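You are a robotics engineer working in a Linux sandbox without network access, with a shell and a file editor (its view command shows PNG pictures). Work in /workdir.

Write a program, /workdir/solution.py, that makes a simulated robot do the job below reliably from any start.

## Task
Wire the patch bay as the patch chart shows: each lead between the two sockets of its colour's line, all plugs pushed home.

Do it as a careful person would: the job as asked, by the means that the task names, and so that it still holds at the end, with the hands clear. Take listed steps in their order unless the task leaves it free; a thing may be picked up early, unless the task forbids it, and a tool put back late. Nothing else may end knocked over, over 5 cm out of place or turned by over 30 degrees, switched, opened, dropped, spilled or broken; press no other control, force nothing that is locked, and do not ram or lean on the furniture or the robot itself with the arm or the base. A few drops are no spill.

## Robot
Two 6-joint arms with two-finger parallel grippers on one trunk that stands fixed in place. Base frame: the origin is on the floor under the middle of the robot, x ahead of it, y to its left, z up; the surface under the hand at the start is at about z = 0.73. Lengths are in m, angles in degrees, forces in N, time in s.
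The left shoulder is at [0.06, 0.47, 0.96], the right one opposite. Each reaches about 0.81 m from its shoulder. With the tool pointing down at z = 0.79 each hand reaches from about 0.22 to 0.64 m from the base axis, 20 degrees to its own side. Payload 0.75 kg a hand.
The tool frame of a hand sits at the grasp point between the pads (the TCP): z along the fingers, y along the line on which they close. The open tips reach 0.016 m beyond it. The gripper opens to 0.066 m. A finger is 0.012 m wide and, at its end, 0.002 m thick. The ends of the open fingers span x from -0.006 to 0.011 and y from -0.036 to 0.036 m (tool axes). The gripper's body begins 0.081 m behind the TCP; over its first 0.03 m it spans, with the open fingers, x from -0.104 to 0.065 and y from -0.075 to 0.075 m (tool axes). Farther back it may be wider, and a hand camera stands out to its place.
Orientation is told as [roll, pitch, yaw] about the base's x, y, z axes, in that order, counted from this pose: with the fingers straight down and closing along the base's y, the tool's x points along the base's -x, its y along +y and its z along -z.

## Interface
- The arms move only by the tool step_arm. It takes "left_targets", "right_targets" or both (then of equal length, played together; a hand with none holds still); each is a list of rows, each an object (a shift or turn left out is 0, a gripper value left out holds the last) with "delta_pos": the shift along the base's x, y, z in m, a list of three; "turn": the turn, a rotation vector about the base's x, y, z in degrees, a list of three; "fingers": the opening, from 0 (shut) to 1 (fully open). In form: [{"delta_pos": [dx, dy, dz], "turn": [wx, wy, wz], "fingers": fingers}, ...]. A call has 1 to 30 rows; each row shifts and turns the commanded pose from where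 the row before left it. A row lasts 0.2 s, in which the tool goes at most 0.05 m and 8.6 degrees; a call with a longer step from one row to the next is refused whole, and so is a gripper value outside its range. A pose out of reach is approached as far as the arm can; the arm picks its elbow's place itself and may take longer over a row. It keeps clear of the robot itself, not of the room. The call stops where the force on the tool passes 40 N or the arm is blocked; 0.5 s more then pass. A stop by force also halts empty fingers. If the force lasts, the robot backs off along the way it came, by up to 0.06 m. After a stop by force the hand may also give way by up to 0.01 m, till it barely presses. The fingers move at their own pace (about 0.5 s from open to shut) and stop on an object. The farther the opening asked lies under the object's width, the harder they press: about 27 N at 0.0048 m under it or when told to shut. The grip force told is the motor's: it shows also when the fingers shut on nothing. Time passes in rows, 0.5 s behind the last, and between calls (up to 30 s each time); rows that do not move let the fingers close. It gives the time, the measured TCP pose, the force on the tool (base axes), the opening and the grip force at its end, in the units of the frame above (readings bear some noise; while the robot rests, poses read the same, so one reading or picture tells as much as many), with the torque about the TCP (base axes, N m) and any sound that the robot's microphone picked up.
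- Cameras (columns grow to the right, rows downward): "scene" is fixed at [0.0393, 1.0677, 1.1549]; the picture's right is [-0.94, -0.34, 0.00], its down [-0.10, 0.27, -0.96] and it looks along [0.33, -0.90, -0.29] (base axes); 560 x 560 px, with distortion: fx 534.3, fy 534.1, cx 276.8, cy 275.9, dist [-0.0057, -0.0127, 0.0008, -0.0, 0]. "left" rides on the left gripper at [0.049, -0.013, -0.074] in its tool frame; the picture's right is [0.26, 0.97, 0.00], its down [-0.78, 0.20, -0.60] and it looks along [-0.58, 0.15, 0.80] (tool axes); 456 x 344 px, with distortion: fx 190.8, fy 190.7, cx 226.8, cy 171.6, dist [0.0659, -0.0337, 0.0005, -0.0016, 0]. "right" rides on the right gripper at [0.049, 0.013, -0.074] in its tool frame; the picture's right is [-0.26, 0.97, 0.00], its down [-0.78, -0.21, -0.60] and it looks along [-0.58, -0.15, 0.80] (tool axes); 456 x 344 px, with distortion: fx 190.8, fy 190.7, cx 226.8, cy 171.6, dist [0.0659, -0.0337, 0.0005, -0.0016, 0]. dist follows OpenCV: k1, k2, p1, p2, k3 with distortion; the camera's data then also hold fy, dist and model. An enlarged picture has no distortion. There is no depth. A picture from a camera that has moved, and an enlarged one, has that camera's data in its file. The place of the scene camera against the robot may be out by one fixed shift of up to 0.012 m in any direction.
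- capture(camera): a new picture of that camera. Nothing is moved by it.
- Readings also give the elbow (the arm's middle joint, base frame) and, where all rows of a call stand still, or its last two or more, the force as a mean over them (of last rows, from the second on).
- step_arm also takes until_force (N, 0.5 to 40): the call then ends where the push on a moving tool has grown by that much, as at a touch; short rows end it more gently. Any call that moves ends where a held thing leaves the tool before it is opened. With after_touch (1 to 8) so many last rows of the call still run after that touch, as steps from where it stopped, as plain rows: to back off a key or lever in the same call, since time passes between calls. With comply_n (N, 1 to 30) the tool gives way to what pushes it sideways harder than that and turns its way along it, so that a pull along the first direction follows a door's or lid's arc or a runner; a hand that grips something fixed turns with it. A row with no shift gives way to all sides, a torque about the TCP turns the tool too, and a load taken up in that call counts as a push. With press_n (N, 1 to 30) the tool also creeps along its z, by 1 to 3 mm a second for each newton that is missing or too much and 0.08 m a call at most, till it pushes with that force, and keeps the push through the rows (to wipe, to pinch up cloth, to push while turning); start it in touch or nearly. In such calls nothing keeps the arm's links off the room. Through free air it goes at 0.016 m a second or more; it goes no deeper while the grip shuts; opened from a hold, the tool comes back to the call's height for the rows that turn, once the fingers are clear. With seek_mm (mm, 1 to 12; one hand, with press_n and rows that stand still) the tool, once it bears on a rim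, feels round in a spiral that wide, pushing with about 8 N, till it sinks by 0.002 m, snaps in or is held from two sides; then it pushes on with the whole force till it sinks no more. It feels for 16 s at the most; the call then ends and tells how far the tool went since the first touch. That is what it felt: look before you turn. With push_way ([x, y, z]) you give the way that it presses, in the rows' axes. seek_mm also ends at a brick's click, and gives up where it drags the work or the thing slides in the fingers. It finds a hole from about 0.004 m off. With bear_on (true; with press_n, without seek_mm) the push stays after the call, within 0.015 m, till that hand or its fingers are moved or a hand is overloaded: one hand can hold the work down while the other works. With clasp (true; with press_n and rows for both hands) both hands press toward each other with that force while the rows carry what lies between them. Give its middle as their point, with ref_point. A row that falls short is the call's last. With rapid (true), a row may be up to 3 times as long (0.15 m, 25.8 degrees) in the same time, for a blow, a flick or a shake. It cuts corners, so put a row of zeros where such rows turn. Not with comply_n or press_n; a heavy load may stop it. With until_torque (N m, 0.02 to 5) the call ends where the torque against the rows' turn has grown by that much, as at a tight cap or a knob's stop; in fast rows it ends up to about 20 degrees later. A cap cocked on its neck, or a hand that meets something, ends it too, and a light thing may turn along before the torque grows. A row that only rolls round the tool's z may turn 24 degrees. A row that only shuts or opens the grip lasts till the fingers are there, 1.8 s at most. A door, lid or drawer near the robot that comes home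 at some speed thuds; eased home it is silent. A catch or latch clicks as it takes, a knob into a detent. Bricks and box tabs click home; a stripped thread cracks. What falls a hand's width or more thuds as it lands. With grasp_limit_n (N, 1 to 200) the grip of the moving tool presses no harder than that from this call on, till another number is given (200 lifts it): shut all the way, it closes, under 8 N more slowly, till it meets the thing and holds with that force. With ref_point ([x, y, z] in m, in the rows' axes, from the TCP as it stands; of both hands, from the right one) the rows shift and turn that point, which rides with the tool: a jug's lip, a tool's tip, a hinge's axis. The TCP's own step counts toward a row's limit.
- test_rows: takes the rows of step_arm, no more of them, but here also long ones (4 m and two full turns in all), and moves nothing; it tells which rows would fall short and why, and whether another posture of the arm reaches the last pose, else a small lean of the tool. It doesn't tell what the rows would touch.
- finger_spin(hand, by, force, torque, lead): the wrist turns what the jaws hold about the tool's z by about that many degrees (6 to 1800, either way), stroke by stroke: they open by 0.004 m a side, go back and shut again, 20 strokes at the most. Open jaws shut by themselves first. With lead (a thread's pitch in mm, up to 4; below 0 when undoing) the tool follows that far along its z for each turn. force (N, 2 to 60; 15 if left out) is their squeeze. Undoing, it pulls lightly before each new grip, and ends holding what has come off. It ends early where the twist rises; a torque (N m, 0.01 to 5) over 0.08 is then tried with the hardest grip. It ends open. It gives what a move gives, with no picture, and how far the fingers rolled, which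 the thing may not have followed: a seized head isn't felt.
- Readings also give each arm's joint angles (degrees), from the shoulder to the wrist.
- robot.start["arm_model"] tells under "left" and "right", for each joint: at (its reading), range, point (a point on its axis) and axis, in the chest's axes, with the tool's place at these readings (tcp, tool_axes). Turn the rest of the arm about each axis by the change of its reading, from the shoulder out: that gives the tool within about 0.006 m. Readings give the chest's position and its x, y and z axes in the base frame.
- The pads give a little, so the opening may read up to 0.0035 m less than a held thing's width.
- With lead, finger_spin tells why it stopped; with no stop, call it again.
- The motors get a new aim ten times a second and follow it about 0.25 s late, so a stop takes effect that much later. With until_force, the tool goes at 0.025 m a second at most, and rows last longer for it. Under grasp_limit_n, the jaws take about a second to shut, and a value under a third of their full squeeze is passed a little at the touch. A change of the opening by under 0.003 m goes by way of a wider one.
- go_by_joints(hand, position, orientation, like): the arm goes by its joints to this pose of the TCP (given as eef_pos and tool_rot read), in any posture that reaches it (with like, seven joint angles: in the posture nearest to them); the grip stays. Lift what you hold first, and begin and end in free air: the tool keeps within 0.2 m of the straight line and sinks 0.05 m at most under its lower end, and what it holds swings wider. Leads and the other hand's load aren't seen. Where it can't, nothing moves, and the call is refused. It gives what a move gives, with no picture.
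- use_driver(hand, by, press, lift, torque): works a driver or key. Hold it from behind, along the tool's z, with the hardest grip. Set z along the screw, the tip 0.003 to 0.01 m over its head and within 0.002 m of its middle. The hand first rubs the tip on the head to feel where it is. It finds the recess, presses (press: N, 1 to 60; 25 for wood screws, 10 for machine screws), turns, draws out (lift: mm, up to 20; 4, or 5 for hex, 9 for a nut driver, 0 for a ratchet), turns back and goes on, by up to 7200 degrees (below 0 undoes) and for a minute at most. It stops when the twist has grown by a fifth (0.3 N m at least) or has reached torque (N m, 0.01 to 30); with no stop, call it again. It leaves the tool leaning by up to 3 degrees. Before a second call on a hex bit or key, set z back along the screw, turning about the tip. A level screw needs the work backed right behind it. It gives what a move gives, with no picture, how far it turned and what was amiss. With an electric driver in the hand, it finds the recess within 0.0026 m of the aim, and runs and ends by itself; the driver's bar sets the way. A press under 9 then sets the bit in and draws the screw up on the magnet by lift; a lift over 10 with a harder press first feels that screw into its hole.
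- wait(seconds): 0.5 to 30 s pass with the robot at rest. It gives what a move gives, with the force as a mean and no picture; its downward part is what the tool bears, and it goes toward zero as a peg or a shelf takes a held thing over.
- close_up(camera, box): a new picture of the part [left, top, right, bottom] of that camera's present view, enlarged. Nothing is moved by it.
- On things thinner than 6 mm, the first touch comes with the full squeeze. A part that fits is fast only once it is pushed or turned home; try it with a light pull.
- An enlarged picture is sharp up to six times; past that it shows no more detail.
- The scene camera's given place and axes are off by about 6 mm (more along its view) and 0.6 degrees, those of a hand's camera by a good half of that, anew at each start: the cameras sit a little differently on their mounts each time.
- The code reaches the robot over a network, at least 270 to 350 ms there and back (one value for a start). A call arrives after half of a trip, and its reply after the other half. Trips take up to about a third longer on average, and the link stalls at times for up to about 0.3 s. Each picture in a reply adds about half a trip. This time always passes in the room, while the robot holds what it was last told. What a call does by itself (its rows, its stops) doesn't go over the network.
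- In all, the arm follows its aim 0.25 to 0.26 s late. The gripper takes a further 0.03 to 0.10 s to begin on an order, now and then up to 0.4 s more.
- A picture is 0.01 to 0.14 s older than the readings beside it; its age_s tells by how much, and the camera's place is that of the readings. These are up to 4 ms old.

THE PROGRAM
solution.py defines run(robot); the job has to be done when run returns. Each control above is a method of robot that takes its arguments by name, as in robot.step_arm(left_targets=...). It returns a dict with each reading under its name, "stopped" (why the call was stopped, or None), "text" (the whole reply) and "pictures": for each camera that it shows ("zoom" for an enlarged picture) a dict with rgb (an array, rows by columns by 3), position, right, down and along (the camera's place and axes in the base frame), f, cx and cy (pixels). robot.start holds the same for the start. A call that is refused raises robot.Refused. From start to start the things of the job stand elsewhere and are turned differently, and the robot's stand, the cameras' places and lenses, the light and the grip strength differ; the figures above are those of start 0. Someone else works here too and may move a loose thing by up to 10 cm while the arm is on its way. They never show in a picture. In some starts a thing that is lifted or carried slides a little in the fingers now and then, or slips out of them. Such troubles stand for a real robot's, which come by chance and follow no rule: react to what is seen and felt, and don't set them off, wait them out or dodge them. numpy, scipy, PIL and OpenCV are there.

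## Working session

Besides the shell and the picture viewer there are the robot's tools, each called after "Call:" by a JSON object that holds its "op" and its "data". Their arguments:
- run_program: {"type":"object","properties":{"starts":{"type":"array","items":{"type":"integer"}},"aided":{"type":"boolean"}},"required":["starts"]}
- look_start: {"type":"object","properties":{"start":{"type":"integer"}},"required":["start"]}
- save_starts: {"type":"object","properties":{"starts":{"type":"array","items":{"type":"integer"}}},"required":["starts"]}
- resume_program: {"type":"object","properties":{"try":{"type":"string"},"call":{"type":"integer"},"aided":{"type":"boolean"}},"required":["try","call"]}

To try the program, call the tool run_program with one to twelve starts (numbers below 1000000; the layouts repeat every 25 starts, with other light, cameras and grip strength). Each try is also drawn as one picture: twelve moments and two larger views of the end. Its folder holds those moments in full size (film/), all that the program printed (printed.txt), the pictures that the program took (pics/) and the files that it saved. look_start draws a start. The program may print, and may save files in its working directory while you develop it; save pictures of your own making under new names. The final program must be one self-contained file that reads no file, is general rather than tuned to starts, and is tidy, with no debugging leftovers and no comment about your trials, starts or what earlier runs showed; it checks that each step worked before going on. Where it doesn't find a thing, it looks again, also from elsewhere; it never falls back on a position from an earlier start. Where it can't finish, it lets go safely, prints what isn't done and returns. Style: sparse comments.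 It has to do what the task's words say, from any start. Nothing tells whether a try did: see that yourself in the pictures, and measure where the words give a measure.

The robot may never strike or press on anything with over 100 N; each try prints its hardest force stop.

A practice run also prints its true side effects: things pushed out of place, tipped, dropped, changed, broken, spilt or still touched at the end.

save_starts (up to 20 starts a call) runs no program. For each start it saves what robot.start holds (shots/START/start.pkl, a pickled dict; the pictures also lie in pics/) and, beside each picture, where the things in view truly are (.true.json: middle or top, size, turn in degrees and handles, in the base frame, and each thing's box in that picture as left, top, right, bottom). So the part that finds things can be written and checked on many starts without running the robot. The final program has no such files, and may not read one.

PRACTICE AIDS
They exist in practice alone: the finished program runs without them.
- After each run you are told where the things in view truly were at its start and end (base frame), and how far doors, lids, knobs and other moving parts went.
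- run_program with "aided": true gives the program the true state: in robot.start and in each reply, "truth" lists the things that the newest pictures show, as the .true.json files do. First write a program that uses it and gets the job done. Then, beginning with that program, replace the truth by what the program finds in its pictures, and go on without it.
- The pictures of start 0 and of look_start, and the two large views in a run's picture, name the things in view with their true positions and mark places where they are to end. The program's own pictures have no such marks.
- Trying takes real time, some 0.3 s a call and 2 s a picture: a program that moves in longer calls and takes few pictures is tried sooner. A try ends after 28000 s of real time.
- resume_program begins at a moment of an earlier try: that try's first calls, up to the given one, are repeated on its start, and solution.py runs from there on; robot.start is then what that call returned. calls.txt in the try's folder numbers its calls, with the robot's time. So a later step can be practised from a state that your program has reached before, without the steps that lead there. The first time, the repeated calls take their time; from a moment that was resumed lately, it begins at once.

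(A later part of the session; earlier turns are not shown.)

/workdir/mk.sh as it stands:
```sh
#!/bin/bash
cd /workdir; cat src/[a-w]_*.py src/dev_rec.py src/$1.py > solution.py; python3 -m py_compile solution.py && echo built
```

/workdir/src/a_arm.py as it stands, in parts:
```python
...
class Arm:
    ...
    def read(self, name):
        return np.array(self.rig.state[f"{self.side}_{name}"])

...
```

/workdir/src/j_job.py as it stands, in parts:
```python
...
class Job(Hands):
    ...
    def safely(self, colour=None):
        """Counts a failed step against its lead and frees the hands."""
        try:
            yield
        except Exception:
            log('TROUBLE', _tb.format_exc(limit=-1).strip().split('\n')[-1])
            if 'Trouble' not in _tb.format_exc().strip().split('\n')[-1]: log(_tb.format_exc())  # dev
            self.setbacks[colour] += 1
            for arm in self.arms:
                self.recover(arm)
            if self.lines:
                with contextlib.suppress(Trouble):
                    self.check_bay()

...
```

```bash
cd /workdir; cat src/i_job.py
```

```text
# ---------------------------------------------------------------- the hands

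# Tilts of a held plug, and how far behind and below its middle the free end of its lead then hangs.
HANGS = [(0, 0.078, 0.31), (25, 0.058, 0.33), (45, 0.042, 0.342)]
# The way of a hand that lifts a lead by its bend: shares of the way to its plugs, and heights.
LIFTING = [(0, 0.02), (0.3, 0.1), (1, 0.2), (1.3, 0.29)]
# The way of a hand that lays a lead down by its bend: distances from the bend's place, and heights.
LAYING = [(0.17, 0.27), (0.17, 0.22), (0.15, 0.175), (0.09, 0.14), (0.04, 0.085), (0.01, 0.03)]
Grip = collections.namedtuple("Grip", "cost arm plug pitch roll direct")
Pinch = collections.namedtuple("Pinch", "cost arm run point yaw flip pitch")


def sighting(arm, R, target, distance):
    """The tool's pose, turned as R, that has the target in the free part of its camera's view."""
    return pose(R, target - R @ apply(arm.eye(), distance * np.array([0, -0.42, 0.91])))


def nominal_hold(colour, pitch=22):
    plug = Plug(colour, np.zeros(3), X, 1)
    return plug.moved(inv(grasp_pose(plug, pitch, 0)))


def flanks(centre, axis, along, across):
    """Points on both sides of a plug or cable."""
    return laid_out(mirrored(lattice(np.arange(*along, 0.001), np.arange(*across, 0.001))), centre[None], axis[None])[0]


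def footprints(plug, along, inner, outer):
    """Points of the table within the fingers' width, at these distances from a plug's axis."""
    return flanks(plug.centre - 0.003 * Z, plug.axis, (along - 0.006, along + 0.0091), (inner, outer))


def hindrance(table, plug, along, gape):
    """The cost of what the fingers would enclose with a plug, or land on beside it."""
    edge = gape / 2 + 0.0005
    touching = table.clutter(footprints(plug, along, 0.0075, 0.009), plug.colour)
    enclosed, underfoot = (table.clutter(footprints(plug, along, *span)) for span in ((0.009, edge), (edge, edge + 0.004)))
    return 0.2 * touching + 150 * (edge - 0.009) * enclosed + 0.35 * underfoot + 4 * abs(along + 0.003) - 6 * gape


class Hands:
    """Looking, gripping, carrying and plugging in."""

    def __init__(self, robot):
        self.rig = Rig(robot)
        self.arms = self.rig.arms
        self.bay = Bay(self.rig)
        self.room = Room(self.rig, self.bay)
        self.table, self.home, self.misses, self.chores = None, set(), [], collections.Counter()

    def allowed(self, *chore, tries=3):
        """Counts a chore, which is given up after some tries."""
        self.chores[chore] += 1
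        return self.chores[chore] <= tries

    def can(self, arm, T, opening=RELEASE, clearance=0.015, margin=3):
        return arm.sign * T[1, 3] > -0.12 and self.room.allows(arm, T, opening, clearance, margin)

    def flows(self, arm, poses):
        """Whether a hand that pinches a cable can go through these poses without swinging round."""
        last = None
        for T in poses:
            q = arm.solve(T)
            if not self.can(arm, T, PINCH, 0.008) or last is not None and np.abs(q - last).max() > 75 * DEG:
                return False
            last = q
        return True

    def make_way(self, arm, goals):
        other = self.arms[arm.sign > 0]
        if any(arm.sign * (T[1, 3] - other.tool[1, 3]) < 0.28 for T in goals):
            self.rest(other, 0.42 * other.sign)

    def travel(self, arm, *goals, fingers=None, step=0.035):
        self.make_way(arm, goals)
        way, q = [], arm.q
        for goal in goals:
            way += self.room.route(arm, q, goal, max(arm.opening, fingers or 0), arm.held)
            q = arm.solve(goal)
        if arm.opening < 0.015 and fingers is None:
            arm.haul(*way, step=step)
        elif arm.move(*way, fingers=fingers, step=step)["stopped"]:
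            raise Trouble(f"the {arm.side} hand was stopped on its way")

    def rest(self, arm, y=None):
        """Brings a hand to its lookout over the table."""
        x, middle, _ = self.room.middle
        T = pose(aimed(-15 * arm.sign), [x - 0.16, y or middle + 0.3 * arm.sign, 1.1])
        if np.linalg.norm(arm.tool[:3, 3] - T[:3, 3]) > 0.03:
            self.travel(arm, T, step=0.045)
        if arm.opening < 0.06:
            arm.grip(OPEN)

    def withdraw(self):
        for arm in sorted(self.arms, key=lambda arm: arm.sign * (arm.tool[1, 3] - self.bay.place[1])):
            self.rest(arm)

    def find_bay(self, arm):
        for yaw, pitch, y in ((0, 48, 0.05), (-12, 44, 0.05), (12, 50, 0.05), (0, 54, 0.0), (0, 40, 0.1),
                              (-20, 50, 0.15), (20, 45, 0.0)):
            arm.move(pose(aimed(yaw * arm.sign, pitch), [0.3, y * arm.sign, 0.92]), fingers=OPEN)
            note('find')
            if self.bay.recognise(self.rig.look(arm)):
                self.room.middle = np.r_[self.bay.place[:2], TABLE]
                return
        raise Trouble("the patch bay was not found")

    def calibrate(self, arm):
        """Looks at the sockets in many postures, to learn how the arm's readings err."""
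        s = arm.sign
        for yaw, pitch, roll, distance, y in ((0, 50, 0, 0.19, 0.03), (20, 45, 0, 0.18, 0.08), (0, 45, 22, 0.18, 0.09),
                                              (0, 68, 0, 0.18, 0.05), (0, 45, -25, 0.18, 0.03),
                                              (-35, 50, 0, 0.2, 0.0), (-55, 35, 0, 0.22, 0.03),
                                              (-20, 25, 0, 0.19, 0.05), (0, 22, -15, 0.19, 0.03)):
            T = sighting(arm, aimed(yaw * s, pitch, roll * s), apply(self.bay.pose, [0, y * s, 0]), distance)
            if self.room.allows(arm, T, OPEN, 0.02, 0):
                self.travel(arm, T)
                note('cal')
                self.bay.learn(self.rig.look(arm, apply(self.bay.pose, [[0, y * s + d, 0] for d in (-0.09, 0.09)])))
                self.room.middle[:2] = self.bay.place[:2]

    def study_chart(self, arm):
        for yaw, pitch, y in ((0, 66, 0.38), (0, 58, 0.38), (12, 66, 0.38), (-12, 62, 0.4), (0, 74, 0.34)):
            self.travel(arm, pose(aimed(yaw, pitch), [0.33, self.bay.place[1] + y, 0.98]))
            note('chart')
            whole = self.rig.look(arm)
            for grid in find_grids(whole):
                corners = whole.pose[:3, 3] + whole.rays(grid) @ whole.pose[:3, :3].T
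                found = read_chart(self.rig.look(arm, corners, 16))
                if found:
                    self.room.chart, lines = found
                    return lines
        raise Trouble("the patch chart could not be read")

    def get_bearings(self):
        """Finds the bay and reads the chart."""
        left, right = self.arms
        for arm in self.arms:
            arm.move(pose(aimed(0, 20), [0.3, 0.36 * arm.sign, 0.97]))
        self.find_bay(right)
        self.calibrate(right)
        self.rest(right, -0.42)
        self.find_bay(left)
        self.calibrate(left)
        return self.study_chart(left)

    def overlook(self):
        self.withdraw()
        views = []
        for arm, ys in itertools.product(self.arms, ((-0.06, 0.29), (0.21, 0.58))):
            region = lattice((-0.26, 0.17), np.multiply(ys, arm.sign), [0]) + self.room.middle
            note('over', place=self.bay.place, filled=dict(self.room.filled))
            views.append((self.rig.look(arm, region, 0), region))
        self.room.edge = self.room.edge or Table(self.room, views).front_edge()
        self.table = Table(self.room, views)

    def search(self, near=None):
        """Adds views of the table from nearer and from other sides, one by one."""
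        looks = [(arm, aimed(yaw * arm.sign, pitch), self.room.middle + [x, y * arm.sign, 0])
                 for arm in self.arms for yaw, pitch, x, y in (
                     (-15, 0, -0.12, 0.1), (-15, -10, -0.2, 0.1), (-70, 20, -0.12, 0.15), (-15, 25, -0.02, 0.15),
                     (-15, 15, 0.06, 0.28), (-15, 0, -0.12, 0.3), (-15, -10, -0.2, 0.35), (-15, 0, -0.1, 0.48))]
        if near is not None:
            looks = sorted(looks, key=lambda look: np.linalg.norm(look[2] - near))[:4]
        for arm, R, target in looks:
            T = sighting(arm, R, target, 0.28)
            if self.can(arm, T, OPEN, 0.02, 1):
                self.travel(arm, T)
                region = target + lattice((-0.12, 0.12), (-0.17, 0.17), [0])
                note('search')
                self.table = Table(self.room, self.table.views + [(self.rig.look(arm, region), region)])
                yield

    def way_in(self, arm, held, socket):
        """The cost and the roll of the best way for this hand to push the held plug home, or None."""
        ways, mouth = [], self.bay.mouth(socket)
        for roll in (0, -10, 10, -20, 20):
            T = insertion_pose(held, mouth, roll, HOME * X)
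            margin = arm.margin(T)
            if margin > 4 and self.room.clearance(T, RELEASE, plugs=False) > 0.001:
                ways.append((abs(roll) + 15 - min(margin, 15), roll))
                if margin > 15:
                    break
        return min(ways, default=None)

    def handy(self, plug, arms):
        """Whether one of these hands can grip the plug well, even if it lies a little askew."""
        askew = [Plug(plug.colour, plug.centre, rot(turn * DEG * Z) @ plug.axis, 1) for turn in (15, -15)]
        return any(all(any(self.can(arm, grasp_pose(p, 22, roll), GAPE, 0.015, 6) for roll in (0, -10, 10))
                       for p in askew) for arm in arms)

    def pinches(self, cable, runs, best):
        """Ways to pinch a cable at these distances from its plug, the best first."""
        found = []
        for run in runs:
            bit = cable.path[round(run / STRIDE) - 2:][:5]
            point, tangent = bit[2], heading(bit[4] - bit[0])
            cost = (60 * self.table.clutter(flanks(point, level(tangent), (-0.008, 0.009), (0.006, 0.014)))
                    + 40 * (1 - self.table.shade(bit, cable.colour).mean()) + 800 * abs(run - best)
                    + 25 * sum(np.linalg.norm(point - miss) < 0.008 for miss in self.misses))
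            for arm, flip, pitch in itertools.product(self.arms, (0, 180), (0, 15, -15, 30)):
                G = pinch_pose(point, tangent + flip, pitch)
                if point[0] > self.room.edge + 0.006 and all(self.can(arm, T, PINCH, 0.008) for T in (G, raised(G, 0.04))):
                    found.append(Pinch(cost + 0.3 * abs(pitch), arm, run, point, tangent + flip, flip, pitch))
        return sorted(found, key=lambda pinch: pinch.cost)

    def pinch_up(self, colour, pinch):
        """Pinches a cable and raises it a little; gives the pinch as it was made."""
        arm, yaw = pinch.arm, pinch.yaw
        deeper = 0.002 * min(sum(np.linalg.norm(pinch.point - miss) < 0.04 for miss in self.misses), 2)
        self.misses.append(pinch.point)
        self.travel(arm, raised(pinch_pose(pinch.point, yaw, pinch.pitch), 0.04), fingers=PINCH)
        note('cord', colour=colour, point=pinch.point, yaw=yaw)
        view = self.rig.look(arm, pinch.point + lattice((-0.03, 0.03), (-0.03, 0.03), [0]))
        found = Table(self.room, [(view, None)]).cord(colour, pinch.point, yaw)
        if found is None:
            raise Trouble(f"the {colour} cable is not where it was")
        for yaw in np.linspace(found[1], yaw, 4):
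            G = pinch_pose(np.r_[found[0][:2], TABLE - 0.002 - deeper], yaw, pinch.pitch)
            if self.room.allows(arm, G, PINCH, 0.004, 0):
                break
        else:
            raise Trouble(f"the {colour} cable cannot be pinched there")
        arm.move(raised(G, 0.02), G, step=0.01)
        log('pinch down', (arm.tool - G)[:3, 3] * 1000 @ G[:3, :3], arm.read('force'))
        if arm.read("force")[2] > 15:
            arm.send([{"delta_pos": [0, 0, 0.002]}])
        self.shut(arm)
        log('pinched', (arm.tool - G)[2, 3] * 1000, arm.opening)
        arm.move(raised(G, 0.02), step=0.01)
        log('pinch up', arm.opening)
        if not 0.0008 < arm.opening < 0.0055:
            raise Trouble(f"the fingers did not close well on the {colour} cable")
        self.misses.pop()
        arm.grip(0, CABLE_SQUEEZE)
        return pinch._replace(yaw=yaw)

    def lay(self, arm, way):
        """Takes a pinched cable along this way and lets go of it at the end."""
        self.make_way(arm, way)
        arm.haul(*way[:-1], step=0.022)
        arm.move(way[-1], step=0.012)
        self.let_go(arm)

    def shut(self, arm):
        if arm.grip(0)["stopped"]:
            arm.move(raised(arm.tool, 0.002))
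            arm.grip(0)

    def let_go(self, arm):
        log('let go', arm.opening, arm.read('finger_force'))
        arm.held = None
        arm.grip(max(RELEASE, arm.opening + 0.008))
        arm.move(raised(arm.tool, 0.03), step=0.015)

    def approach(self, grip):
        """Looks at the plug from beside and from above; gives it as it lies, and the table round it."""
        arm, plug, views = grip.arm, grip.plug, []
        for offsets in (((0.07, 0.035), (0.07, -0.035), (0.04, 0.035), (0.04, -0.035)), ((0.045, 0),)):
            G = grasp_pose(plug, grip.pitch, grip.roll)
            poses = [shifted(raised(G, height), aside * G[:3, 1]) for height, aside in offsets]
            T = next((T for T in poses if self.room.allows(arm, T, GAPE, 0.012)), raised(G, 0.03))
            self.travel(arm, T, fingers=GAPE)
            note('hover', colour=plug.colour, plug=vars(plug))
            views.append(self.rig.look(arm, plug.at(np.array([-0.055, 0.065])), 25))
            near = Table(self.room, [(views[-1], plug.centre + [[-0.045], [0.045]])])
            seen = min(near.plugs(plug.colour), key=lambda p: np.linalg.norm(p.centre - plug.centre), default=None)
            if seen is None or np.linalg.norm(seen.centre - plug.centre) > 0.025:
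                # It may lie higher, along the line on which it was seen before.
                before = max(views[:-1] or [view for view, _ in self.table.views],
                             key=lambda view: plug_score(view, plug.colour, plug.centre[None], plug.axis[None]))
                seen = triangulate([views[-1], before], plug)
                log('higher', seen.centre - plug.centre, seen.score)
                if seen.score < 0.56:
                    raise Trouble(f"the {plug.colour} plug is not where it was")
            log('hover', (seen.centre - plug.centre) * 1000, round(heading(seen.axis) - heading(plug.axis), 1), round(seen.score, 2))
            plug = seen
        propped = triangulate(views, plug)
        log('triangulated', (propped.centre - plug.centre) * 1000, round(np.arcsin(propped.axis[2]) / DEG, 1), round(propped.score, 2))
        return propped if propped.centre[2] > TABLE + RADIUS + 0.008 else plug, near

    def pick(self, grip):
        arm, pitch, roll = grip.arm, grip.pitch, grip.roll
        plug, near = self.approach(grip)
        along, gape = min(itertools.product((-0.003, -0.007, 0.001), (GAPE, RELEASE, PINCH)),
                          key=lambda option: hindrance(near, plug, *option))
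        covered = near.clutter(flanks(plug.centre, plug.axis, (0.018, TIP), (0.006, 0.008))) > 0.1
        G = grasp_pose(plug, pitch, roll, along)
        log('finger room', round(hindrance(near, plug, along, gape), 2), along, gape, 'covered' * int(covered))
        if not self.room.allows(arm, G, gape, 0.001, 0):
            raise Trouble(f"the {plug.colour} plug cannot be gripped that way")
        arm.move(raised(G, 0.02), grasp_pose(plug, pitch, roll, along, gape), step=0.01, fingers=gape)
        if roll or arm.tool[2, 3] > G[2, 3] + 0.001:
            arm.move(G, fingers=PINCH)
        log('down', (arm.tool - G)[:3, 3] * 1000 @ G[:3, :3], (arm.tool - G)[2, 3] * 1000)
        self.shut(arm)
        log('shut', (arm.tool - G)[2, 3] * 1000, arm.opening)
        if not 0.008 < arm.opening < 0.0134:
            note('badgrip', colour=plug.colour), self.rig.look(arm, plug.at(np.array([-0.04, 0.05])), 25)
            raise Trouble(f"the fingers did not close well on the {plug.colour} plug")
        arm.held = guess = plug.moved(inv(arm.tool))
        guess.centre[1], guess.axis = 0, unit(guess.axis * [1, 0, 1])
        # A pin that lies under a cable is drawn out backwards.
        way = [shifted(raised(G, up), -back * plug.axis) for up, back in ((0.007, 0), (0.008, 0.03), (0.03, 0.035))]
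        if not covered or not all(self.room.allows(arm, T, RELEASE, 0.002, 0) for T in way):
            way = [raised(G, 0.03)]
        arm.move(*way, step=0.012)
        note('lifted', colour=plug.colour, held=vars(guess))
        view = self.rig.look(arm, apply(arm.tool, guess.at(np.array([-0.035, 0.055]))), 10)
        held = find_held(view, guess)
        log('lifted', round(held.score, 2), held.centre * 1000, round(pitch_of(held), 1), arm.opening, firm(held))
        if not in_fingers(arm, held):
            arm.move(G, step=0.015)
            arm.held = None
            raise Trouble(f"the {plug.colour} plug is not in the fingers")
        away = find_snare(view, held.moved(view.tool))
        if away is not None and self.allowed(plug.colour, "snared", tries=2):
            T = shifted(G, 0.025 * away + 0.002 * Z)
            arm.move(*([raised(T, 0.02), T] if self.room.allows(arm, T, RELEASE, 0.002, 0) else [G]), step=0.012)
            self.let_go(arm)
            raise Trouble(f"another cable was caught with the {plug.colour} plug")
        arm.held = held

    def carry(self, arm, goal):
        """Lifts the held plug over the other cables and brings it to the goal."""
        height = max(goal[2, 3] + 0.01, TABLE + min(0.11, 0.04 + np.linalg.norm((goal - arm.tool)[:2, 3])))
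        way = [shifted(T, (height - T[2, 3]) * Z) for T in (arm.tool, goal)]
        self.travel(arm, *[T for T in way if self.can(arm, T)], goal, step=0.025)

    def over_middle(self, T):
        """This pose, shifted to where a lead that hangs from the hand is clear of the bay and the table's edge."""
        x = T[0, 3] - self.room.middle[0]
        return shifted(T, (np.clip(x, -0.13, -0.08) - x) * X)

    def survey(self, arm, socket, slide):
        """Looks at the panel round a socket to see how far the bay has slid; gives the empty sockets."""
        panel = apply(self.bay.mouth(socket), lattice([0], (-0.14, 0.14), (-0.02, 0.02)))
        note('panel', sock=socket)
        return self.bay.follow(self.rig.look(arm, panel), slide)

    def check_bay(self):
        """Looks whether the bay is still in its place; gives the empty sockets."""
        self.withdraw()
        arm = self.arms[int(self.bay.place[1] < 0)]
        self.travel(arm, sighting(arm, aimed(-10 * arm.sign, 38), self.room.middle + 0.05 * Z, 0.29))
        note('bay', place=self.bay.place, filled=dict(self.room.filled))
        view = self.rig.look(arm, self.room.middle + lattice((-0.08, 0.02), (-0.2, 0.2), (0.03, 0.09)))
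        return self.bay.follow(view, 0.005 if self.bay.relocate(view, self.room.filled) else 0.002)

    def check(self, arm, colour, socket, snapped):
        """Looks at a socket from above and notes whether a plug is in it and home; gives the depth of its tip."""
        empty = socket in self.survey(arm, socket, 0.002 if snapped else 0.006)
        mouth = self.bay.mouth(socket)
        note('after', colour=colour, sock=socket, place=self.bay.place)
        plug = find_seated(self.rig.look(arm, apply(mouth, [-0.06 * X, 0.02 * Z]), 20), colour, mouth)
        self.room.filled[socket] = colour
        self.home.discard(socket)
        if plug is None and empty:
            del self.room.filled[socket]
            raise Trouble(f"the {colour} plug is not in its socket")
        depth = plug.at(TIP)[0] if plug else HOME - 0.005 * (not snapped)
        if depth > HOME - 0.0025:
            self.home.add(socket)
        return depth

    def drive(self, insertion, action):
        """Runs an insertion and lets go of the plug, or else draws it out again."""
        arm = insertion.arm
        try:
            action()
        except Trouble:
            log('drive', _tb.format_exc(limit=-1))
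            arm.held = insertion.held
            if insertion.jammed or insertion.tip[0] < 10 or arm.opening < 0.004:
                self.room.filled.pop(insertion.socket, None)
                insertion.withdraw()
                self.survey(arm, insertion.socket, 0.008)
                raise
        self.let_go(arm)
        arm.move(shifted(raised(arm.tool, 0.03), -0.035 * self.bay.pose[:3, 0]), step=0.02, fingers=OPEN)

    def secure(self, arm, colour, socket, roll, snapped):
        """Checks that a plug is home; grips it again and pushes if it is not."""
        for attempt in range(3):
            depth = self.check(arm, colour, socket, snapped)
            if socket in self.home:
                return
            if attempt < 2:
                insertion = Insertion(arm, self.bay, nominal_hold(colour), socket, roll)
                T = insertion.pose(1000 * depth, 0, 0)
                self.travel(arm, raised(T, 0.04), fingers=RELEASE)
                arm.move(T, step=0.008)
                self.shut(arm)
                self.drive(insertion, insertion.resume)
                snapped = insertion.snapped
        raise Trouble(f"the {colour} plug is not home")
```

```bash
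cd /workdir; cat src/h_insert.py src/e_room.py src/f_chart.py
```

```text
# ---------------------------------------------------------------- gripping and plugging in

GAPE, RELEASE, PINCH, HOME = 0.028, 0.022, 0.018, 0.0295
# A cable is carried with so light a squeeze that it slips out rather than pull the bay along.
CABLE_SQUEEZE = 4


def finger_corners(opening):
    return FINGERTIP + lattice((-0.006, 0.006), (-opening / 2, opening / 2), [0])


def grasp_pose(plug, pitch, roll, along=-0.003, opening=2 * RADIUS):
    """The tool's pose for gripping a plug, with the lowest corner of the fingertips level with its underside."""
    R = aimed(heading(plug.axis), pitch + np.arcsin(plug.axis[2]) / DEG, roll)
    depth = RADIUS - 0.0008 + ((finger_corners(opening) - FINGERTIP) @ R[2]).min()
    return pose(R, plug.at(along) - R @ FINGERTIP - R[:, 2] * depth / R[2, 2])


def pinch_pose(point, yaw, pitch):
    """The tool's pose that has its fingertips at this point."""
    R = aimed(yaw, pitch)
    return pose(R, point - R @ FINGERTIP + 0.004 * abs(R[2, 0]) * Z)


def raised(T, height):
    """The tool's pose drawn up in the plane of its fingers."""
    return shifted(T, height * unit(Z - T[2, 1] * T[:3, 1]))


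def pitch_of(held):
    return np.arctan2(held.axis[2], -held.axis[0]) / DEG


def carrying(held, centre, yaw, roll=0, tilt=0):
    """The tool's pose that has the held plug's middle here, and its pin raised by about this tilt."""
    R = aimed(yaw, np.clip(pitch_of(held), -15, 35) + tilt, roll)
    return pose(R, centre - R @ held.centre)


def setting_down(held, plug, roll):
    """The tool's pose that lays the held plug on the table where this one is."""
    T = carrying(held, plug.centre, heading(plug.axis), roll)
    under = apply(T, held.at(np.array([TAIL, -SHOULDER, SHOULDER, TIP])))[:, 2] - [0.003, RADIUS, RADIUS, 0.003]
    return shifted(T, (TABLE + 0.001 - min(*under, *apply(T, finger_corners(RELEASE))[:, 2])) * Z)


def insertion_pose(held, mouth, roll, tip):
    """The tool's pose that has the held plug's tip at this place in the frame of a socket's mouth."""
    across = unit(np.cross(np.cross(held.axis, Y), held.axis))
    in_tool = pose(np.c_[held.axis, across, np.cross(held.axis, across)], held.at(TIP))
    return mouth @ pose(rot(X * roll * DEG), tip) @ inv(in_tool)


def in_fingers(arm, held):
    return arm.opening > 0.008 and held.score > 0.5 - 0.025 * arm.squint


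def firm(held):
    """Whether the pads hold enough of the plug's body to push it home."""
    along = (FINGERTIP[0] - held.centre[0]) / held.axis[0]
    return -0.013 < along < 0.007 and held.at(along)[2] < 0.0155 and 8 < pitch_of(held) < 45


class Insertion:
    """Brings a held plug into a socket. Lengths here are in millimetres, in the frame of the socket's mouth."""

    NUDGES = [(0, 0), (0, 0), (0, 0.8), (0, -0.8), (1.2, 0), (-1.2, 0), (0, 1.5), (0, -1.5)]

    def __init__(self, arm, bay, held, socket, roll):
        self.arm, self.bay, self.held, self.socket, self.roll = arm, bay, held, socket, roll
        self.mouth, self.snapped, self.jammed = bay.mouth(socket), False, False

    def pose(self, *tip):
        return insertion_pose(self.held, self.mouth, self.roll, np.array(tip) / 1000)

    def joints(self, *tip):
        q = self.arm.solve(self.pose(*tip))
        if q is None:
            raise Trouble("the socket is out of reach")
        return q

    @property
    def tip(self):
        return 1000 * apply(inv(self.mouth) @ self.arm.tool, self.held.at(TIP))

    def through(self, tips):
        self.arm.steer(self.arm.aims([self.arm.q] + [self.joints(*tip) for tip in tips]))

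    def sight(self, hole=True):
        """Measures anew how the plug sits in the fingers and where the hole is."""
        arm = self.arm
        note('standoff', colour=self.held.colour, held=vars(self.held), sock=self.socket)
        plug = apply(arm.tool, self.held.at(np.array([-0.03, 0.05])))
        view = arm.rig.look(arm, np.r_[plug, apply(self.mouth, [0.008 * Z])])
        held = find_held(view, self.held)
        log('held', round(held.score, 2), held.centre * 1000, round(pitch_of(held), 1), arm.opening)
        if not in_fingers(arm, held):
            raise Trouble("the plug is no longer in the fingers")
        self.held = held
        if not firm(held):
            raise Trouble("the plug has slid in the fingers")
        mouth = self.bay.find_hole(view, self.socket) if hole else self.mouth
        if mouth is not None:
            self.mouth = mouth
        return mouth is not None

    def enter(self, y, z):
        """Feels the tip into the hole."""
        self.arm.haul(self.pose(-4, y, z), step=0.005)
        log('near', self.tip)
        if abs(self.tip[1] - y) > 2 or abs(self.tip[2] - z) > 1:
            self.arm.move(self.pose(-2.5, y, z), step=0.005)
            log('near', self.tip)
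        if np.hypot(*self.tip[1:]) > 7:
            raise Trouble("the plug is held back")
        wobble = [(2.5 + k / 10, y + 2 * np.sin(k * np.pi / 2.5), z + 0.9 * np.sin(k * np.pi / 7.5)) for k in range(16)]
        self.through([(x, y, z) for x in (-1.5, -0.5, 0.5, 1.5)] + wobble)
        log('poke', self.tip)
        trim = np.array([0.0, y, z])
        for _ in range(2):
            if self.tip[0] > 2.5:
                break
            trim[1:] += [y, z] - self.tip[1:]
            self.through([trim / 2 + 2.5 * X, trim + 2.5 * X, trim + 3 * X, trim + 4 * X])
            log('again', self.tip)
        if self.tip[0] > 1.5:
            self.through([(x, 0, 0) for x in (5.5, 7, 8)])
            log('confirm', self.tip)
        return self.tip[0] > 5 and np.hypot(*self.tip[1:]) < 4

    def push(self):
        """Pushes along the socket, harder only as needed, till the plug snaps home."""
        arm, sounds = self.arm, self.arm.rig.sounds
        force, trim, heard = 0, np.zeros(6), len(sounds)
        for _ in range(16):
            depth = self.tip[0]
            goal, here = self.joints(min(depth + 5, 33), 0, 0), self.joints(depth, 0, 0)
            aim = goal + arm.PLAY * np.sign(goal - here) + arm.give(self.held.centre, force * self.mouth[:3, 0]) + trim
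            stopped = arm.steer(np.linspace(arm.aim, aim, 5)[1:])["stopped"]
            log('push', force, self.tip)
            if stopped or "snap" in sounds[heard:] or force >= 20 or self.tip[0] > 33:
                break
            trim += 0.6 * (self.joints(self.tip[0], 0, 0) - arm.q)
            force += 4 * (self.tip[0] - depth < 2.5)
        arm.steer(np.linspace(arm.aim, self.joints(self.tip[0], 0, 0), 5)[1:])
        log('unloaded', self.tip)
        self.snapped = "snap" in sounds[heard:] and self.tip[0] > 24

    def finish(self):
        for _ in range(2):
            self.push()
            if self.snapped:
                return
            self.sight(hole=False)
            if self.tip[0] > 27.5:
                return
        self.jammed = self.tip[0] < 21
        raise Trouble("the plug does not go home")

    def resume(self):
        self.sight(hole=False)
        self.finish()

    def withdraw(self):
        if self.tip[0] > -22:
            self.through([(x, 0, 0) for x in np.arange(self.tip[0], -22, -4)])
        self.arm.move(self.pose(-30, 0, 35), step=0.012)

    def run(self, by_feel):
        """Standing off to the camera's side brings the hole into the gap between the fingers."""
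        asides = min(3 + 2 * self.arm.squint, 11) + np.array([0, 4, -3])
        for y, z in self.NUDGES:
            for _ in asides:
                self.arm.haul(self.pose(-14, -asides[0] * self.arm.sign, 0), step=0.008)
                if self.sight():
                    break
                asides = np.roll(asides, -1)
            else:
                if not by_feel:
                    raise Trouble("the socket was not seen")
            if self.enter(y, z):
                return self.finish()
        raise Trouble("the plug did not find the socket")


# ---------------------------------------------------------------- free space

FINGERTIP = np.array([0.003, 0, 0.016])


def hand_balls(opening):
    """Balls (x, y, z, radius in the tool frame) that stand for the hand and wrist."""
    w = opening / 2
    pairs = [(0.003, w + 0.002, 0.008, 0.006), (0.002, w + 0.005, -0.01, 0.010), (0, w + 0.011, -0.035, 0.016),
             (0, w + 0.016, -0.06, 0.022), (0, 0.055, -0.1, 0.028), (0, 0.02, -0.1, 0.028)]
    singles = [(0.052, 0, -0.075, 0.024), (-0.08, 0, -0.125, 0.032), (-0.04, 0, -0.14, 0.025),
               (0, 0, -0.145, 0.036), (0, 0, -0.2, 0.042)]
    return np.array(singles + [(x, s * y, z, r) for x, y, z, r in pairs for s in (1, -1)])


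def box_gap(points, low, high):
    out = np.maximum(np.subtract(low, points), points - high)
    return np.linalg.norm(np.maximum(out, 0), axis=-1) + np.minimum(out.max(-1), 0)


def rod_gap(points, a, b):
    t = np.clip((points - a) @ (b - a) / ((b - a) @ (b - a)), 0, 1)
    return np.linalg.norm(points - a - t[..., None] * (b - a), axis=-1)


class Room:
    """What the hands must keep clear of, apart from the table top."""

    def __init__(self, rig, bay):
        self.rig, self.bay = rig, bay
        self.chart, self.edge, self.filled, self.spare_side = None, 0, {}, 0
        # The point of the table where the panel stood at first; the bay may slide, the room does not.
        self.middle = None

    def gap(self, points, plugs=True):
        """Distances to the bay, its plugs, the chart, the wall with what hangs on it, the shelf and the stand."""
        x, y, _ = self.middle
        gaps = [box_gap(apply(inv(self.bay.pose), points), [-0.004, -0.15, -1], [0.15, 0.15, 0.057]),
                box_gap(points, [x + 0.095, -1, 0.92], [2, y - 0.07, 2]),
                box_gap(points, [x + 0.095, -1, 1.04], [2, 1, 2]),
                box_gap(points, [-1, -1, 0.775], [0.172, 1, 0.835]),
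                box_gap(points, [x - 0.065, -2, 0], [2, y - 0.595, 2]),
                x + 0.21 - points[..., 0]]
        gaps += [rod_gap(points, arm.shoulder, arm.shoulder - 0.1 * Z) - 0.09 for arm in self.rig.arms]
        if plugs:
            gaps.append(self.plug_gap(points))
        if self.chart is not None:
            gaps.append(box_gap(apply(inv(self.chart), points), [-0.006, -0.215, -0.3], [0.3, 0.215, 0.11]))
        return np.min(gaps, axis=0)

    def plug_gap(self, points):
        local = apply(inv(self.bay.pose), points)
        gaps = [rod_gap(local, SOCKETS[k], SOCKETS[k] - 0.045 * X) - RADIUS for k in self.filled]
        return np.min([np.ones(local.shape[:-1]), *gaps], axis=0)

    def table_mask(self, view):
        """Which pixels of a view show the table top rather than the floor, the bay or the chart."""
        h, w = view.rgb.shape[:2]
        eye, rays = view.pose[:3, 3], view.rays(lattice(np.arange(1.5, w, 4), np.arange(1.5, h, 4))) @ view.pose[:3, :3].T
        points = eye + (TABLE + np.linspace(0.002, 0.112, 12)[:, None, None] - eye[2]) * rays / np.minimum(rays[:, 2:], -0.01)
        x, y, _ = (points[0] - [self.edge, self.middle[1], 0]).T
        free = (self.gap(points, plugs=False).min(0) > 0.001) & (x > 0.003) & (np.abs(y) < 0.58)
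        return cv2.resize(np.uint8(free).reshape(-(-w // 4), -1).T, (w, h), interpolation=cv2.INTER_NEAREST)

    def hazard(self, outlines):
        """The cost of laying things down with these outlines, near the table's edges or an obstacle."""
        x, y = outlines[..., 0] - self.edge, outlines[..., 1] - self.middle[1]
        off = (x < 0.012) | (np.abs(y) > 0.565) | (self.gap(outlines, plugs=False) < 0.012)
        return 1000.0 * off.any(1) + 15 * ramp(x.min(1), 0.032, 0.012)

    def work_area(self, points, border=0):
        """How urgently the plugged leads need the table at these points, from 0 to 1."""
        x, y, _ = np.moveaxis(apply(inv(self.bay.pose), points), -1, 0)
        inside = (x < border + 0.005) & (np.abs(y) < 0.275 + border)
        return inside * np.where(self.spare_side * y > 0.1 + border, 0.04, 1)

    def clearance(self, T, opening, plugs=True):
        balls = hand_balls(opening)
        return (self.gap(apply(T, balls[:, :3]), plugs) - balls[:, 3]).min()

    def allows(self, arm, T, opening, clearance=0.008, margin=1):
        return arm.margin(T) > margin and self.clearance(T, opening) > clearance

    def route(self, arm, q, goal, opening, held=None):
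        """Poses that lead from these joint readings to the goal through free air."""
        start, balls = arm.true(q), hand_balls(opening)
        if held is not None:
            balls = np.r_[balls, np.c_[held.at(np.array([TAIL, SHOULDER, TIP])), [0.005] * 3]]

        def room(T):
            points = apply(T, balls[:, :3])
            return (np.minimum(self.gap(points), points[:, 2] - TABLE - 0.02) - balls[:, 3]).min()

        def drawn_back(T, height, back):
            x, y, z = T[:3, 3]
            return pose(T[:3, :3], [max(min(x, self.bay.place[0] - back), min(x, 0.29)), y, max(z, height)])

        wanted, best = min(0.02, room(start) - 0.003, room(goal) - 0.003), (-1, None)
        detours = [(0.8, -1), (0.8, 0), (0.8, 0.11), (0.84, 0.11), (0.84, 0.16), (0.88, 0.13), (0.93, 0.13)]
        ways = [[]] + [[drawn_back(T, *detour) for T in ends]
                       for detour in detours for ends in ([goal], [start], [start, goal])]
        for way in ways:
            if all(arm.margin(T) > 0 for T in way):
                least = min(room(arm.true(q)) for q in arm.plan(q, way + [goal], 0.025, 12))
                if least >= wanted:
                    return way + [goal]
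                best = max(best, (least, way), key=lambda b: b[0])
        log('tight route', round(wanted, 3), round(best[0], 3))
        if best[0] < min(wanted, 0.005) - 0.005:
            raise Trouble(f"the {arm.side} hand finds no free way")
        return best[1] + [goal]


# ---------------------------------------------------------------- the chart

DOTS = SOCKETS * [1, 0.048 / 0.033, 0.057 / 0.040]


def read_chart(view):
    """The chart's pose and, for each colour, its lower and upper socket; None if it does not show well."""
    for grid in find_grids(view):
        rays = view.rays(grid)
        _, turn, shift = cv2.solvePnP(DOTS, rays[:, :2] / rays[:, 2:], np.eye(3), None, flags=cv2.SOLVEPNP_SQPNP)
        board = view.pose @ pose(rot(turn), shift[:, 0])
        warp = cv2.findHomography(DOTS[:, 1:], rays[:, :2] / rays[:, 2:])[0]

        def colours(points):
            flat = np.c_[points[:, 1:], np.ones(len(points))] @ warp.T
            return sample(view.rgb.astype(np.float32) + 3, pixels(view.lens, flat * np.sign(flat[:, 2:])))

        fits = {}
        for lower, upper in itertools.product(range(8), range(8, 16)):
            line = np.linspace(DOTS[lower], DOTS[upper], 41)[7:-7]
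            aside = 0.005 * unit(np.cross(X, line[-1] - line[0]))
            ink, paper = colours(line), np.maximum(colours(line + aside), colours(line - aside))
            tint = np.log(ink[:, ::2] / ink[:, 1:2]) - np.median(np.log(paper[:, ::2] / paper[:, 1:2]), 0)
            strong = np.linalg.norm(tint, axis=1) > 0.25
            nearest = np.argmax(tint @ unit(np.array(list(TINTS.values())) + 1e-9)[:-1].T, 1)
            for k, name in enumerate(TINTS):
                fits[name, lower, upper] = np.mean(strong & (nearest == k))
            outline = np.maximum(*(np.min([colours(line + s * t * aside).mean(1) for t in (0.3, 0.45, 0.6)], 0)
                                   for s in (1, -1)))
            fits["white", lower, upper] = np.mean(~strong & (ink.mean(1) > 1.06 * outline))
        lines = {}
        for name in TINTS:
            (second, _), (first, ends) = sorted((fit, key[1:]) for key, fit in fits.items() if key[0] == name)[-2:]
            if first > 0.55 and first > second + 0.15:
                lines[name] = ends
        if len(set(itertools.chain(*lines.values()))) == 2 * len(TINTS):
            return board, lines
    return None
```

```bash
cd /workdir; python3 - <<'E'
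import re
p='src/j_job.py'; s=open(p).read()
s=s.replace("with contextlib.suppress(Trouble):","with contextlib.suppress(Exception):")
open(p,'w').write(s)
E
grep -n "suppress" src/*.py; bash mk.sh x_full; cat sumlog.py
```

```text
src/dev_rec.py:5:np.set_printoptions(precision=4,suppress=True,linewidth=200)
src/j_job.py:401:                with contextlib.suppress(Exception):
src/j_job.py:405:        with contextlib.suppress(Exception):
src/j_job.py:408:        with contextlib.suppress(Exception):
src/j_job.py:411:        with contextlib.suppress(Exception):
src/x_exp2.py:1:np.set_printoptions(precision=2,suppress=True,linewidth=250)
src/x_exp3.py:1:np.set_printoptions(precision=2,suppress=True,linewidth=250)
src/x_full.py:1:np.set_printoptions(precision=3,suppress=True,linewidth=250)
src/x_short.py:1:np.set_printoptions(precision=3,suppress=True,linewidth=250)
built
import sys,re,glob
for d in sorted(glob.glob(f'runs/{sys.argv[1]}_start*')):
    if len(sys.argv)>2 and d.split('start')[1] not in sys.argv[2:]: continue
    try: L=open(d+'/log.txt')
    except OSError: continue
    print('##',d); line=''
    for l in L:
        m=re.match(r'\[(\d+) t=([\d.]+)\] (.*)',l)
        if not m: continue
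        n,t,x=m.groups()
        if x.startswith('====='):
            if line: print(line)
            x=re.sub(r"np.float\d+\((-?\d+)[.\d]*\)",r'\1',x[6:]); x=re.sub(r"array|[(),']",'',x); x=re.sub(r'\s+',' ',x)
            line=f'{n:>4} {float(t):5.0f} '+x.replace('left','L').replace('right','R')+' :'
        elif x.startswith('set down'): line+=' SETDOWN'
        elif x.startswith('poke'): line+=' p'
        elif x.startswith('confirm'): line+='c'
        elif x.startswith('covered'): line+=' ('+x+')'
        elif x.startswith('tight'): line+=' tight'
        elif 'snap' in x: line+=' snap'
        elif 'pop' in x: line+=' POP'
        elif 'thud' in x: line+=' THUD'
        elif x.startswith('seated'): line+=' seat'+re.sub(r'\s+',' ',x[x.index('['):])
        elif x.startswith('TROUBLE'): line+=' !'+x[8:].replace('the ','').replace('<run_path>.Trouble: ','')
        elif x.startswith('  ') and 'step_arm' in x and 'None' not in x[:20]: line+=' STOP('+x[11:45].strip()+')'
        elif x.startswith('HOME'): line+='\n'+x[x.index('setb'):]
    print(line)
```

```bash
cd /workdir; cat src/b_grid.py src/c_bay.py
```

```text
# ---------------------------------------------------------------- rows of sockets

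def dark_spots(rgb, most=90):
    """Centres of the most distinct dark, round spots."""
    grey = rgb.max(2).astype(np.float32)
    grey = np.minimum(grey / (cv2.dilate(cv2.blur(grey, (3, 3)), np.ones((25, 25))) + 25), 1)
    best = np.zeros_like(grey)
    for sigma in (2.0, 2.8, 4.0, 5.6):
        soft = cv2.GaussianBlur(grey, (0, 0), sigma)
        xx, yy, xy = (cv2.Sobel(soft, cv2.CV_32F, i, j) for i, j in ((2, 0), (0, 2), (1, 1)))
        best = np.maximum(best, sigma ** 2 * ((xx + yy) / 2 - np.hypot((xx - yy) / 2, xy)))
    best = cv2.GaussianBlur(best, (0, 0), 1.0)
    v, u = np.nonzero((best == cv2.dilate(best, np.ones((7, 7)))) & (best > 0.25 * best.max()))
    order = np.argsort(-best[v, u])[:most]
    return np.c_[u, v][order].astype(float)


def even_runs(points, least):
    """Runs of points in line whose spacing changes only as perspective changes it."""
    runs = []
    for a, p in enumerate(points):
        for b in np.argsort(np.linalg.norm(points - p, axis=1))[1:9]:
            run, step = [a, b], points[b] - p
            while np.linalg.norm(step) > 8:
                miss = (points - points[run[-1]] - step) @ np.array([step, [-step[1], step[0]]]).T / (step @ step)
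                miss = np.hypot(miss[:, 0], 2 * miss[:, 1])
                if miss.min() > 0.25:
                    break
                run.append(miss.argmin())
                step = points[run[-1]] - points[run[-2]]
            if len(run) >= least:
                runs.append(run)
    return runs


def find_grids(view):
    """Patterns of two rows of eight spots, as pixels: lower row first, columns from the left."""
    spots = dark_spots(view.rgb)
    rays = view.rays(spots)
    flat = rays[:, :2] / rays[:, 2:] * view.lens["f"]
    world = rays @ view.pose[:3, :3].T
    runs = [r for r in even_runs(flat, 8) if len(r) == 8 and np.cross(world[r[0]], world[r[-1]])[2] < 0]
    model = np.array([[c, r] for r in range(2) for c in range(8)], float)
    grids = []
    for lower, upper in itertools.permutations(runs, 2):
        if set(lower) & set(upper) or (world[upper, 2] < world[lower, 2]).any():
            continue
        H = cv2.findHomography(model, flat[lower + upper])[0]
        if H is not None:
            fitted = cv2.perspectiveTransform(model[None], H)[0]
            miss = np.linalg.norm(fitted - flat[lower + upper], axis=1).max()
            if miss < 2.5:
                grids.append((miss, spots[lower + upper]))
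    return [grid for _, grid in sorted(grids, key=lambda g: g[0])]


# ---------------------------------------------------------------- the bay

SOCKETS = np.array([[0, (3.5 - column) * 0.033, (row - 0.5) * 0.040] for row in range(2) for column in range(8)])
PANEL_HEIGHT = TABLE + 0.0555


def nut_pattern(cell):
    y, z = np.abs(np.meshgrid(*[np.arange(-0.0088, 0.00881, cell)] * 2))
    pattern = np.where(np.maximum(z, z / 2 + y * 0.866) < 0.007, 0.62, 1.0)
    pattern[np.hypot(y, z) < 0.0037] = 0.15
    return cv2.GaussianBlur(pattern.astype(np.float32), (0, 0), 0.0005 / cell)


class Bay:
    """The panel's place, fitted together with both arms' errors to all sightings of its sockets.

    Its frame lies amid the sockets, with x into the panel and z up.
    """

    JITTER = np.r_[[0.12 * DEG] * 3, [0.0003] * 3]

    def __init__(self, rig):
        self.rig, self.sightings, self.place = rig, [], None

    @property
    def pose(self):
        return pose(rot(Z * self.place[3]), self.place[:3])

    def socket(self, index):
        return apply(self.pose, SOCKETS[index])

    def mouth(self, index):
        return self.pose @ pose(np.eye(3), SOCKETS[index])

    def recognise(self, view):
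        """Takes in a view that shows all sixteen sockets; tells whether it does."""
        for grid in find_grids(view):
            rays = view.rays(grid)
            flat = rays[:, :2] / rays[:, 2:]
            _, turn, shift = cv2.solvePnP(SOCKETS, flat, np.eye(3), None, flags=cv2.SOLVEPNP_SQPNP)
            seen = pose(rot(turn), shift[:, 0])
            T = view.pose @ seen
            miss = np.abs(view.project(SOCKETS, inv(seen)) - grid).max()
            if miss < 2.5 and T[2, 2] > 0.96 and T[0, 0] > 0.7 and abs(T[2, 3] - PANEL_HEIGHT) < 0.05:
                if self.place is None:
                    self.place = np.r_[T[:3, 3], heading(T[:3, 0]) * DEG]
                blank = apply(T, SOCKETS + [0, 0.0135, 0])
                view.arm.white = np.median(sample(view.rgb, view.project(blank)), 0) + 3.0
                return self.learn(view, T @ inv(self.pose))
        return False

    def empty_sockets(self, view, panel):
        """Numbers and pixels of the empty sockets in view."""
        cell = 0.0004
        y, z = np.meshgrid(np.arange(-0.145, 0.145, cell), np.arange(-0.045, 0.045, cell))
        px = view.project(apply(panel, np.dstack([0 * y, y, z])))
        pattern = nut_pattern(cell)
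        half = len(pattern) // 2
        fit = cv2.matchTemplate(sample(view.rgb.mean(2).astype(np.float32), px), pattern, cv2.TM_CCOEFF_NORMED)
        whole = cv2.erode(view.inside(px).astype(np.uint8), np.ones_like(pattern, np.uint8))[half:-half, half:-half]
        peaks = (fit == cv2.dilate(fit, np.ones((15, 15)))) & (fit > 0.8) & (whole > 0)
        found = {}
        for v, u in np.argwhere(peaks[1:-1, 1:-1]) + 1:
            tops = [(a - c) / (2 * (a + c - 2 * b) - 1e-9) for a, b, c in (fit[v, u - 1:u + 2], fit[v - 1:v + 2, u])]
            spot = np.r_[0, [y[0, 0], z[0, 0]] + cell * (np.add([u, v], tops) + half)]
            off = np.linalg.norm(SOCKETS - spot, axis=1)
            if off.min() < 0.014 and fit[v, u] > found.get(off.argmin(), [0])[0]:
                found[off.argmin()] = fit[v, u], view.project(apply(panel, spot))
        return np.array(list(found), int), np.array([px for _, px in found.values()])

    def linearise(self, view, index, px):
        """Misses in pixels, and their slopes along the arm's errors and the bay's place."""
        arm, points = view.arm, self.socket(index)
        view.place()
        axes, pivots, _ = arm.chain(view.q + arm.bend(view.levers, arm.errors))
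        R, t = view.pose[:3, :3], view.pose[:3, 3]

        def about(axes, pivots):
            return np.cross(axes, points[:, None] - pivots)

        def along(axes):
            return np.tile(axes, (len(points), 1, 1))

        joints = about(axes, pivots)
        moves = np.concatenate([-joints, -joints[:, 1:5] * view.levers[1:5, None], -about(R.T, t),
                                -along(view.tool[:3, :3].T), along(np.eye(3)), about(Z, self.place[:3])], 1) @ R
        c, rays = (points - t) @ R, view.rays(px)
        flat = c[:, :2] / c[:, 2:]
        slopes = (moves[..., :2] - flat[:, None] * moves[..., 2:]) / c[:, None, 2:]
        f = view.lens["f"]
        return f * (rays[:, :2] / rays[:, 2:] - flat).ravel(), f * slopes.transpose(0, 2, 1).reshape(2 * len(c), -1)

    def match(self, view, guess=np.eye(4)):
        """The empty sockets in view, without those that disagree with the rest."""
        index, px = self.empty_sockets(view, guess @ self.pose)
        while len(index):
            miss, slopes = self.linearise(view, index, px)
            J = slopes[:, 10:16] * 20 * self.JITTER
            rest = miss - J @ np.linalg.solve(J.T @ J + 0.1 * np.eye(6), J.T @ miss)
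            rest = np.hypot(rest[::2], rest[1::2])
            if rest.max() < view.lens["f"] * 0.005:
                break
            index, px = np.delete(index, rest.argmax()), np.delete(px, rest.argmax(), 0)
        return index, px

    def learn(self, view, guess=np.eye(4)):
        """Adds a view to the fit; tells whether it shows any socket."""
        index, px = self.match(view, guess)
        if len(index):
            self.sightings.append((view, index, px))
            self.fit()
        return len(index) > 0

    def follow(self, view, slide=0.002):
        """Updates the place of the bay, which may slide on the table; gives the empty sockets in view."""
        index, px = self.match(view)
        if len(index):
            miss, slopes = self.linearise(view, index, px)
            spread = np.r_[2 * self.JITTER, slide, slide, 0, slide / 0.19]
            J = slopes[:, 10:] * spread
            step = spread * np.linalg.solve(J.T @ J + 0.2 * np.eye(10), J.T @ miss)
            self.place = self.place + step[6:]
            log('follow', index, step[6:9] * 1000, step[9] / DEG)
        return index

    def relocate(self, view, filled):
        """Finds the bay by its holes and plugs if it has been pulled far from its place; tells whether it has."""
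        def score(moves):
            turned = level((self.place[3] + moves[:, 2]) / DEG)
            origins = self.place[:3] + moves * [1, 1, 0]

            def shade(name, k, *spots):
                points = laid_out(SOCKETS[k, :2] + spots, origins, turned) + SOCKETS[k, 2] * Z
                px = view.project(points).transpose(1, 0, 2)
                return (view.inside(px) * sample(view.shades[name], px)).mean(0)

            return sum(shade(filled[k], k, (-0.006, 0), (-0.015, 0), (-0.024, 0)) if k in filled
                       else shade("black", k, (0, 0)) * shade("white", k, (0, -0.012), (0, 0.012))
                       for k in range(len(SOCKETS)))

        shifts = lattice(np.arange(-0.1, 0.05, 0.003), np.arange(-0.1, 0.1, 0.003))
        sets = [np.c_[shifts, np.full(len(shifts), turn * DEG)] for turn in np.arange(-30, 31, 2)]
        start = max((moves[score(moves).argmax()] for moves in sets), key=lambda move: score(move[None])[0])
        (best, fit), (_, staying) = (climb(score, move, [0.002, 0.002, DEG], 2) for move in (start, np.zeros(3)))
        log('relocate', best * [1000, 1000, 1 / DEG], round(fit, 1), round(staying, 1))
        if fit < max(staying + 1, 7):
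            return False
        self.place = self.place + np.insert(best, 2, 0)
        return True

    def find_hole(self, view, index):
        """The pose of a socket's mouth from a view between the fingers, or None."""
        angles = np.arange(0, 360, 15) * DEG
        ring = np.c_[0 * angles, np.cos(angles), np.sin(angles)]
        grey = np.log(cv2.GaussianBlur(view.rgb.mean(2).astype(np.float32) + 8, (0, 0), 0.7))

        def contrast(offsets, inner, outer):
            centres = SOCKETS[index] + np.c_[np.zeros(len(offsets)), offsets]
            a, b = (sample(grey, view.project(apply(self.pose, centres[:, None] + r * ring))) for r in (inner, outer))
            return np.sort(np.minimum(b - a, 1.0), axis=1)[:, 6:].mean(1)

        grid = lattice(*[np.arange(-0.005, 0.0051, 0.0005)] * 2)
        start = grid[contrast(grid, 0.0029, 0.0047).argmax()]
        best, score = climb(lambda offsets: contrast(offsets, 0.0033, 0.0039), start, [0.0003] * 2, 3)
        log('hole', best * 1000, round(score, 2))
        return self.mouth(index) @ pose(np.eye(3), np.r_[0, best]) if score > 0.5 else None

    def fit(self):
        left, right = self.rig.arms
        n = len(Arm.SPREAD)
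        spread = np.r_[Arm.SPREAD, Arm.SPREAD, 1, 1, 0.001, 1]
        for _ in range(6):
            now = np.r_[left.errors, right.errors, self.place]
            prior = np.r_[np.zeros(2 * n), self.place[:2], PANEL_HEIGHT, self.place[3]]
            H, g = np.diag(spread ** -2.0), (prior - now) / spread ** 2
            for view, index, px in self.sightings:
                miss, slopes = self.linearise(view, index, px)
                jitter = slopes[:, 10:16] * self.JITTER
                weighted = np.linalg.solve(jitter @ jitter.T + 0.1 * np.eye(len(miss)), slopes).T
                own = np.r_[np.arange(n) + n * (view.arm is right), 2 * n + np.arange(4)]
                H[np.ix_(own, own)] += weighted @ slopes
                g[own] += weighted @ miss
            step = np.linalg.solve(H, g)
            left.errors, right.errors, self.place = np.split(now + step, [n, 2 * n])
            if np.abs(step).max() < 3e-4:
                break
```

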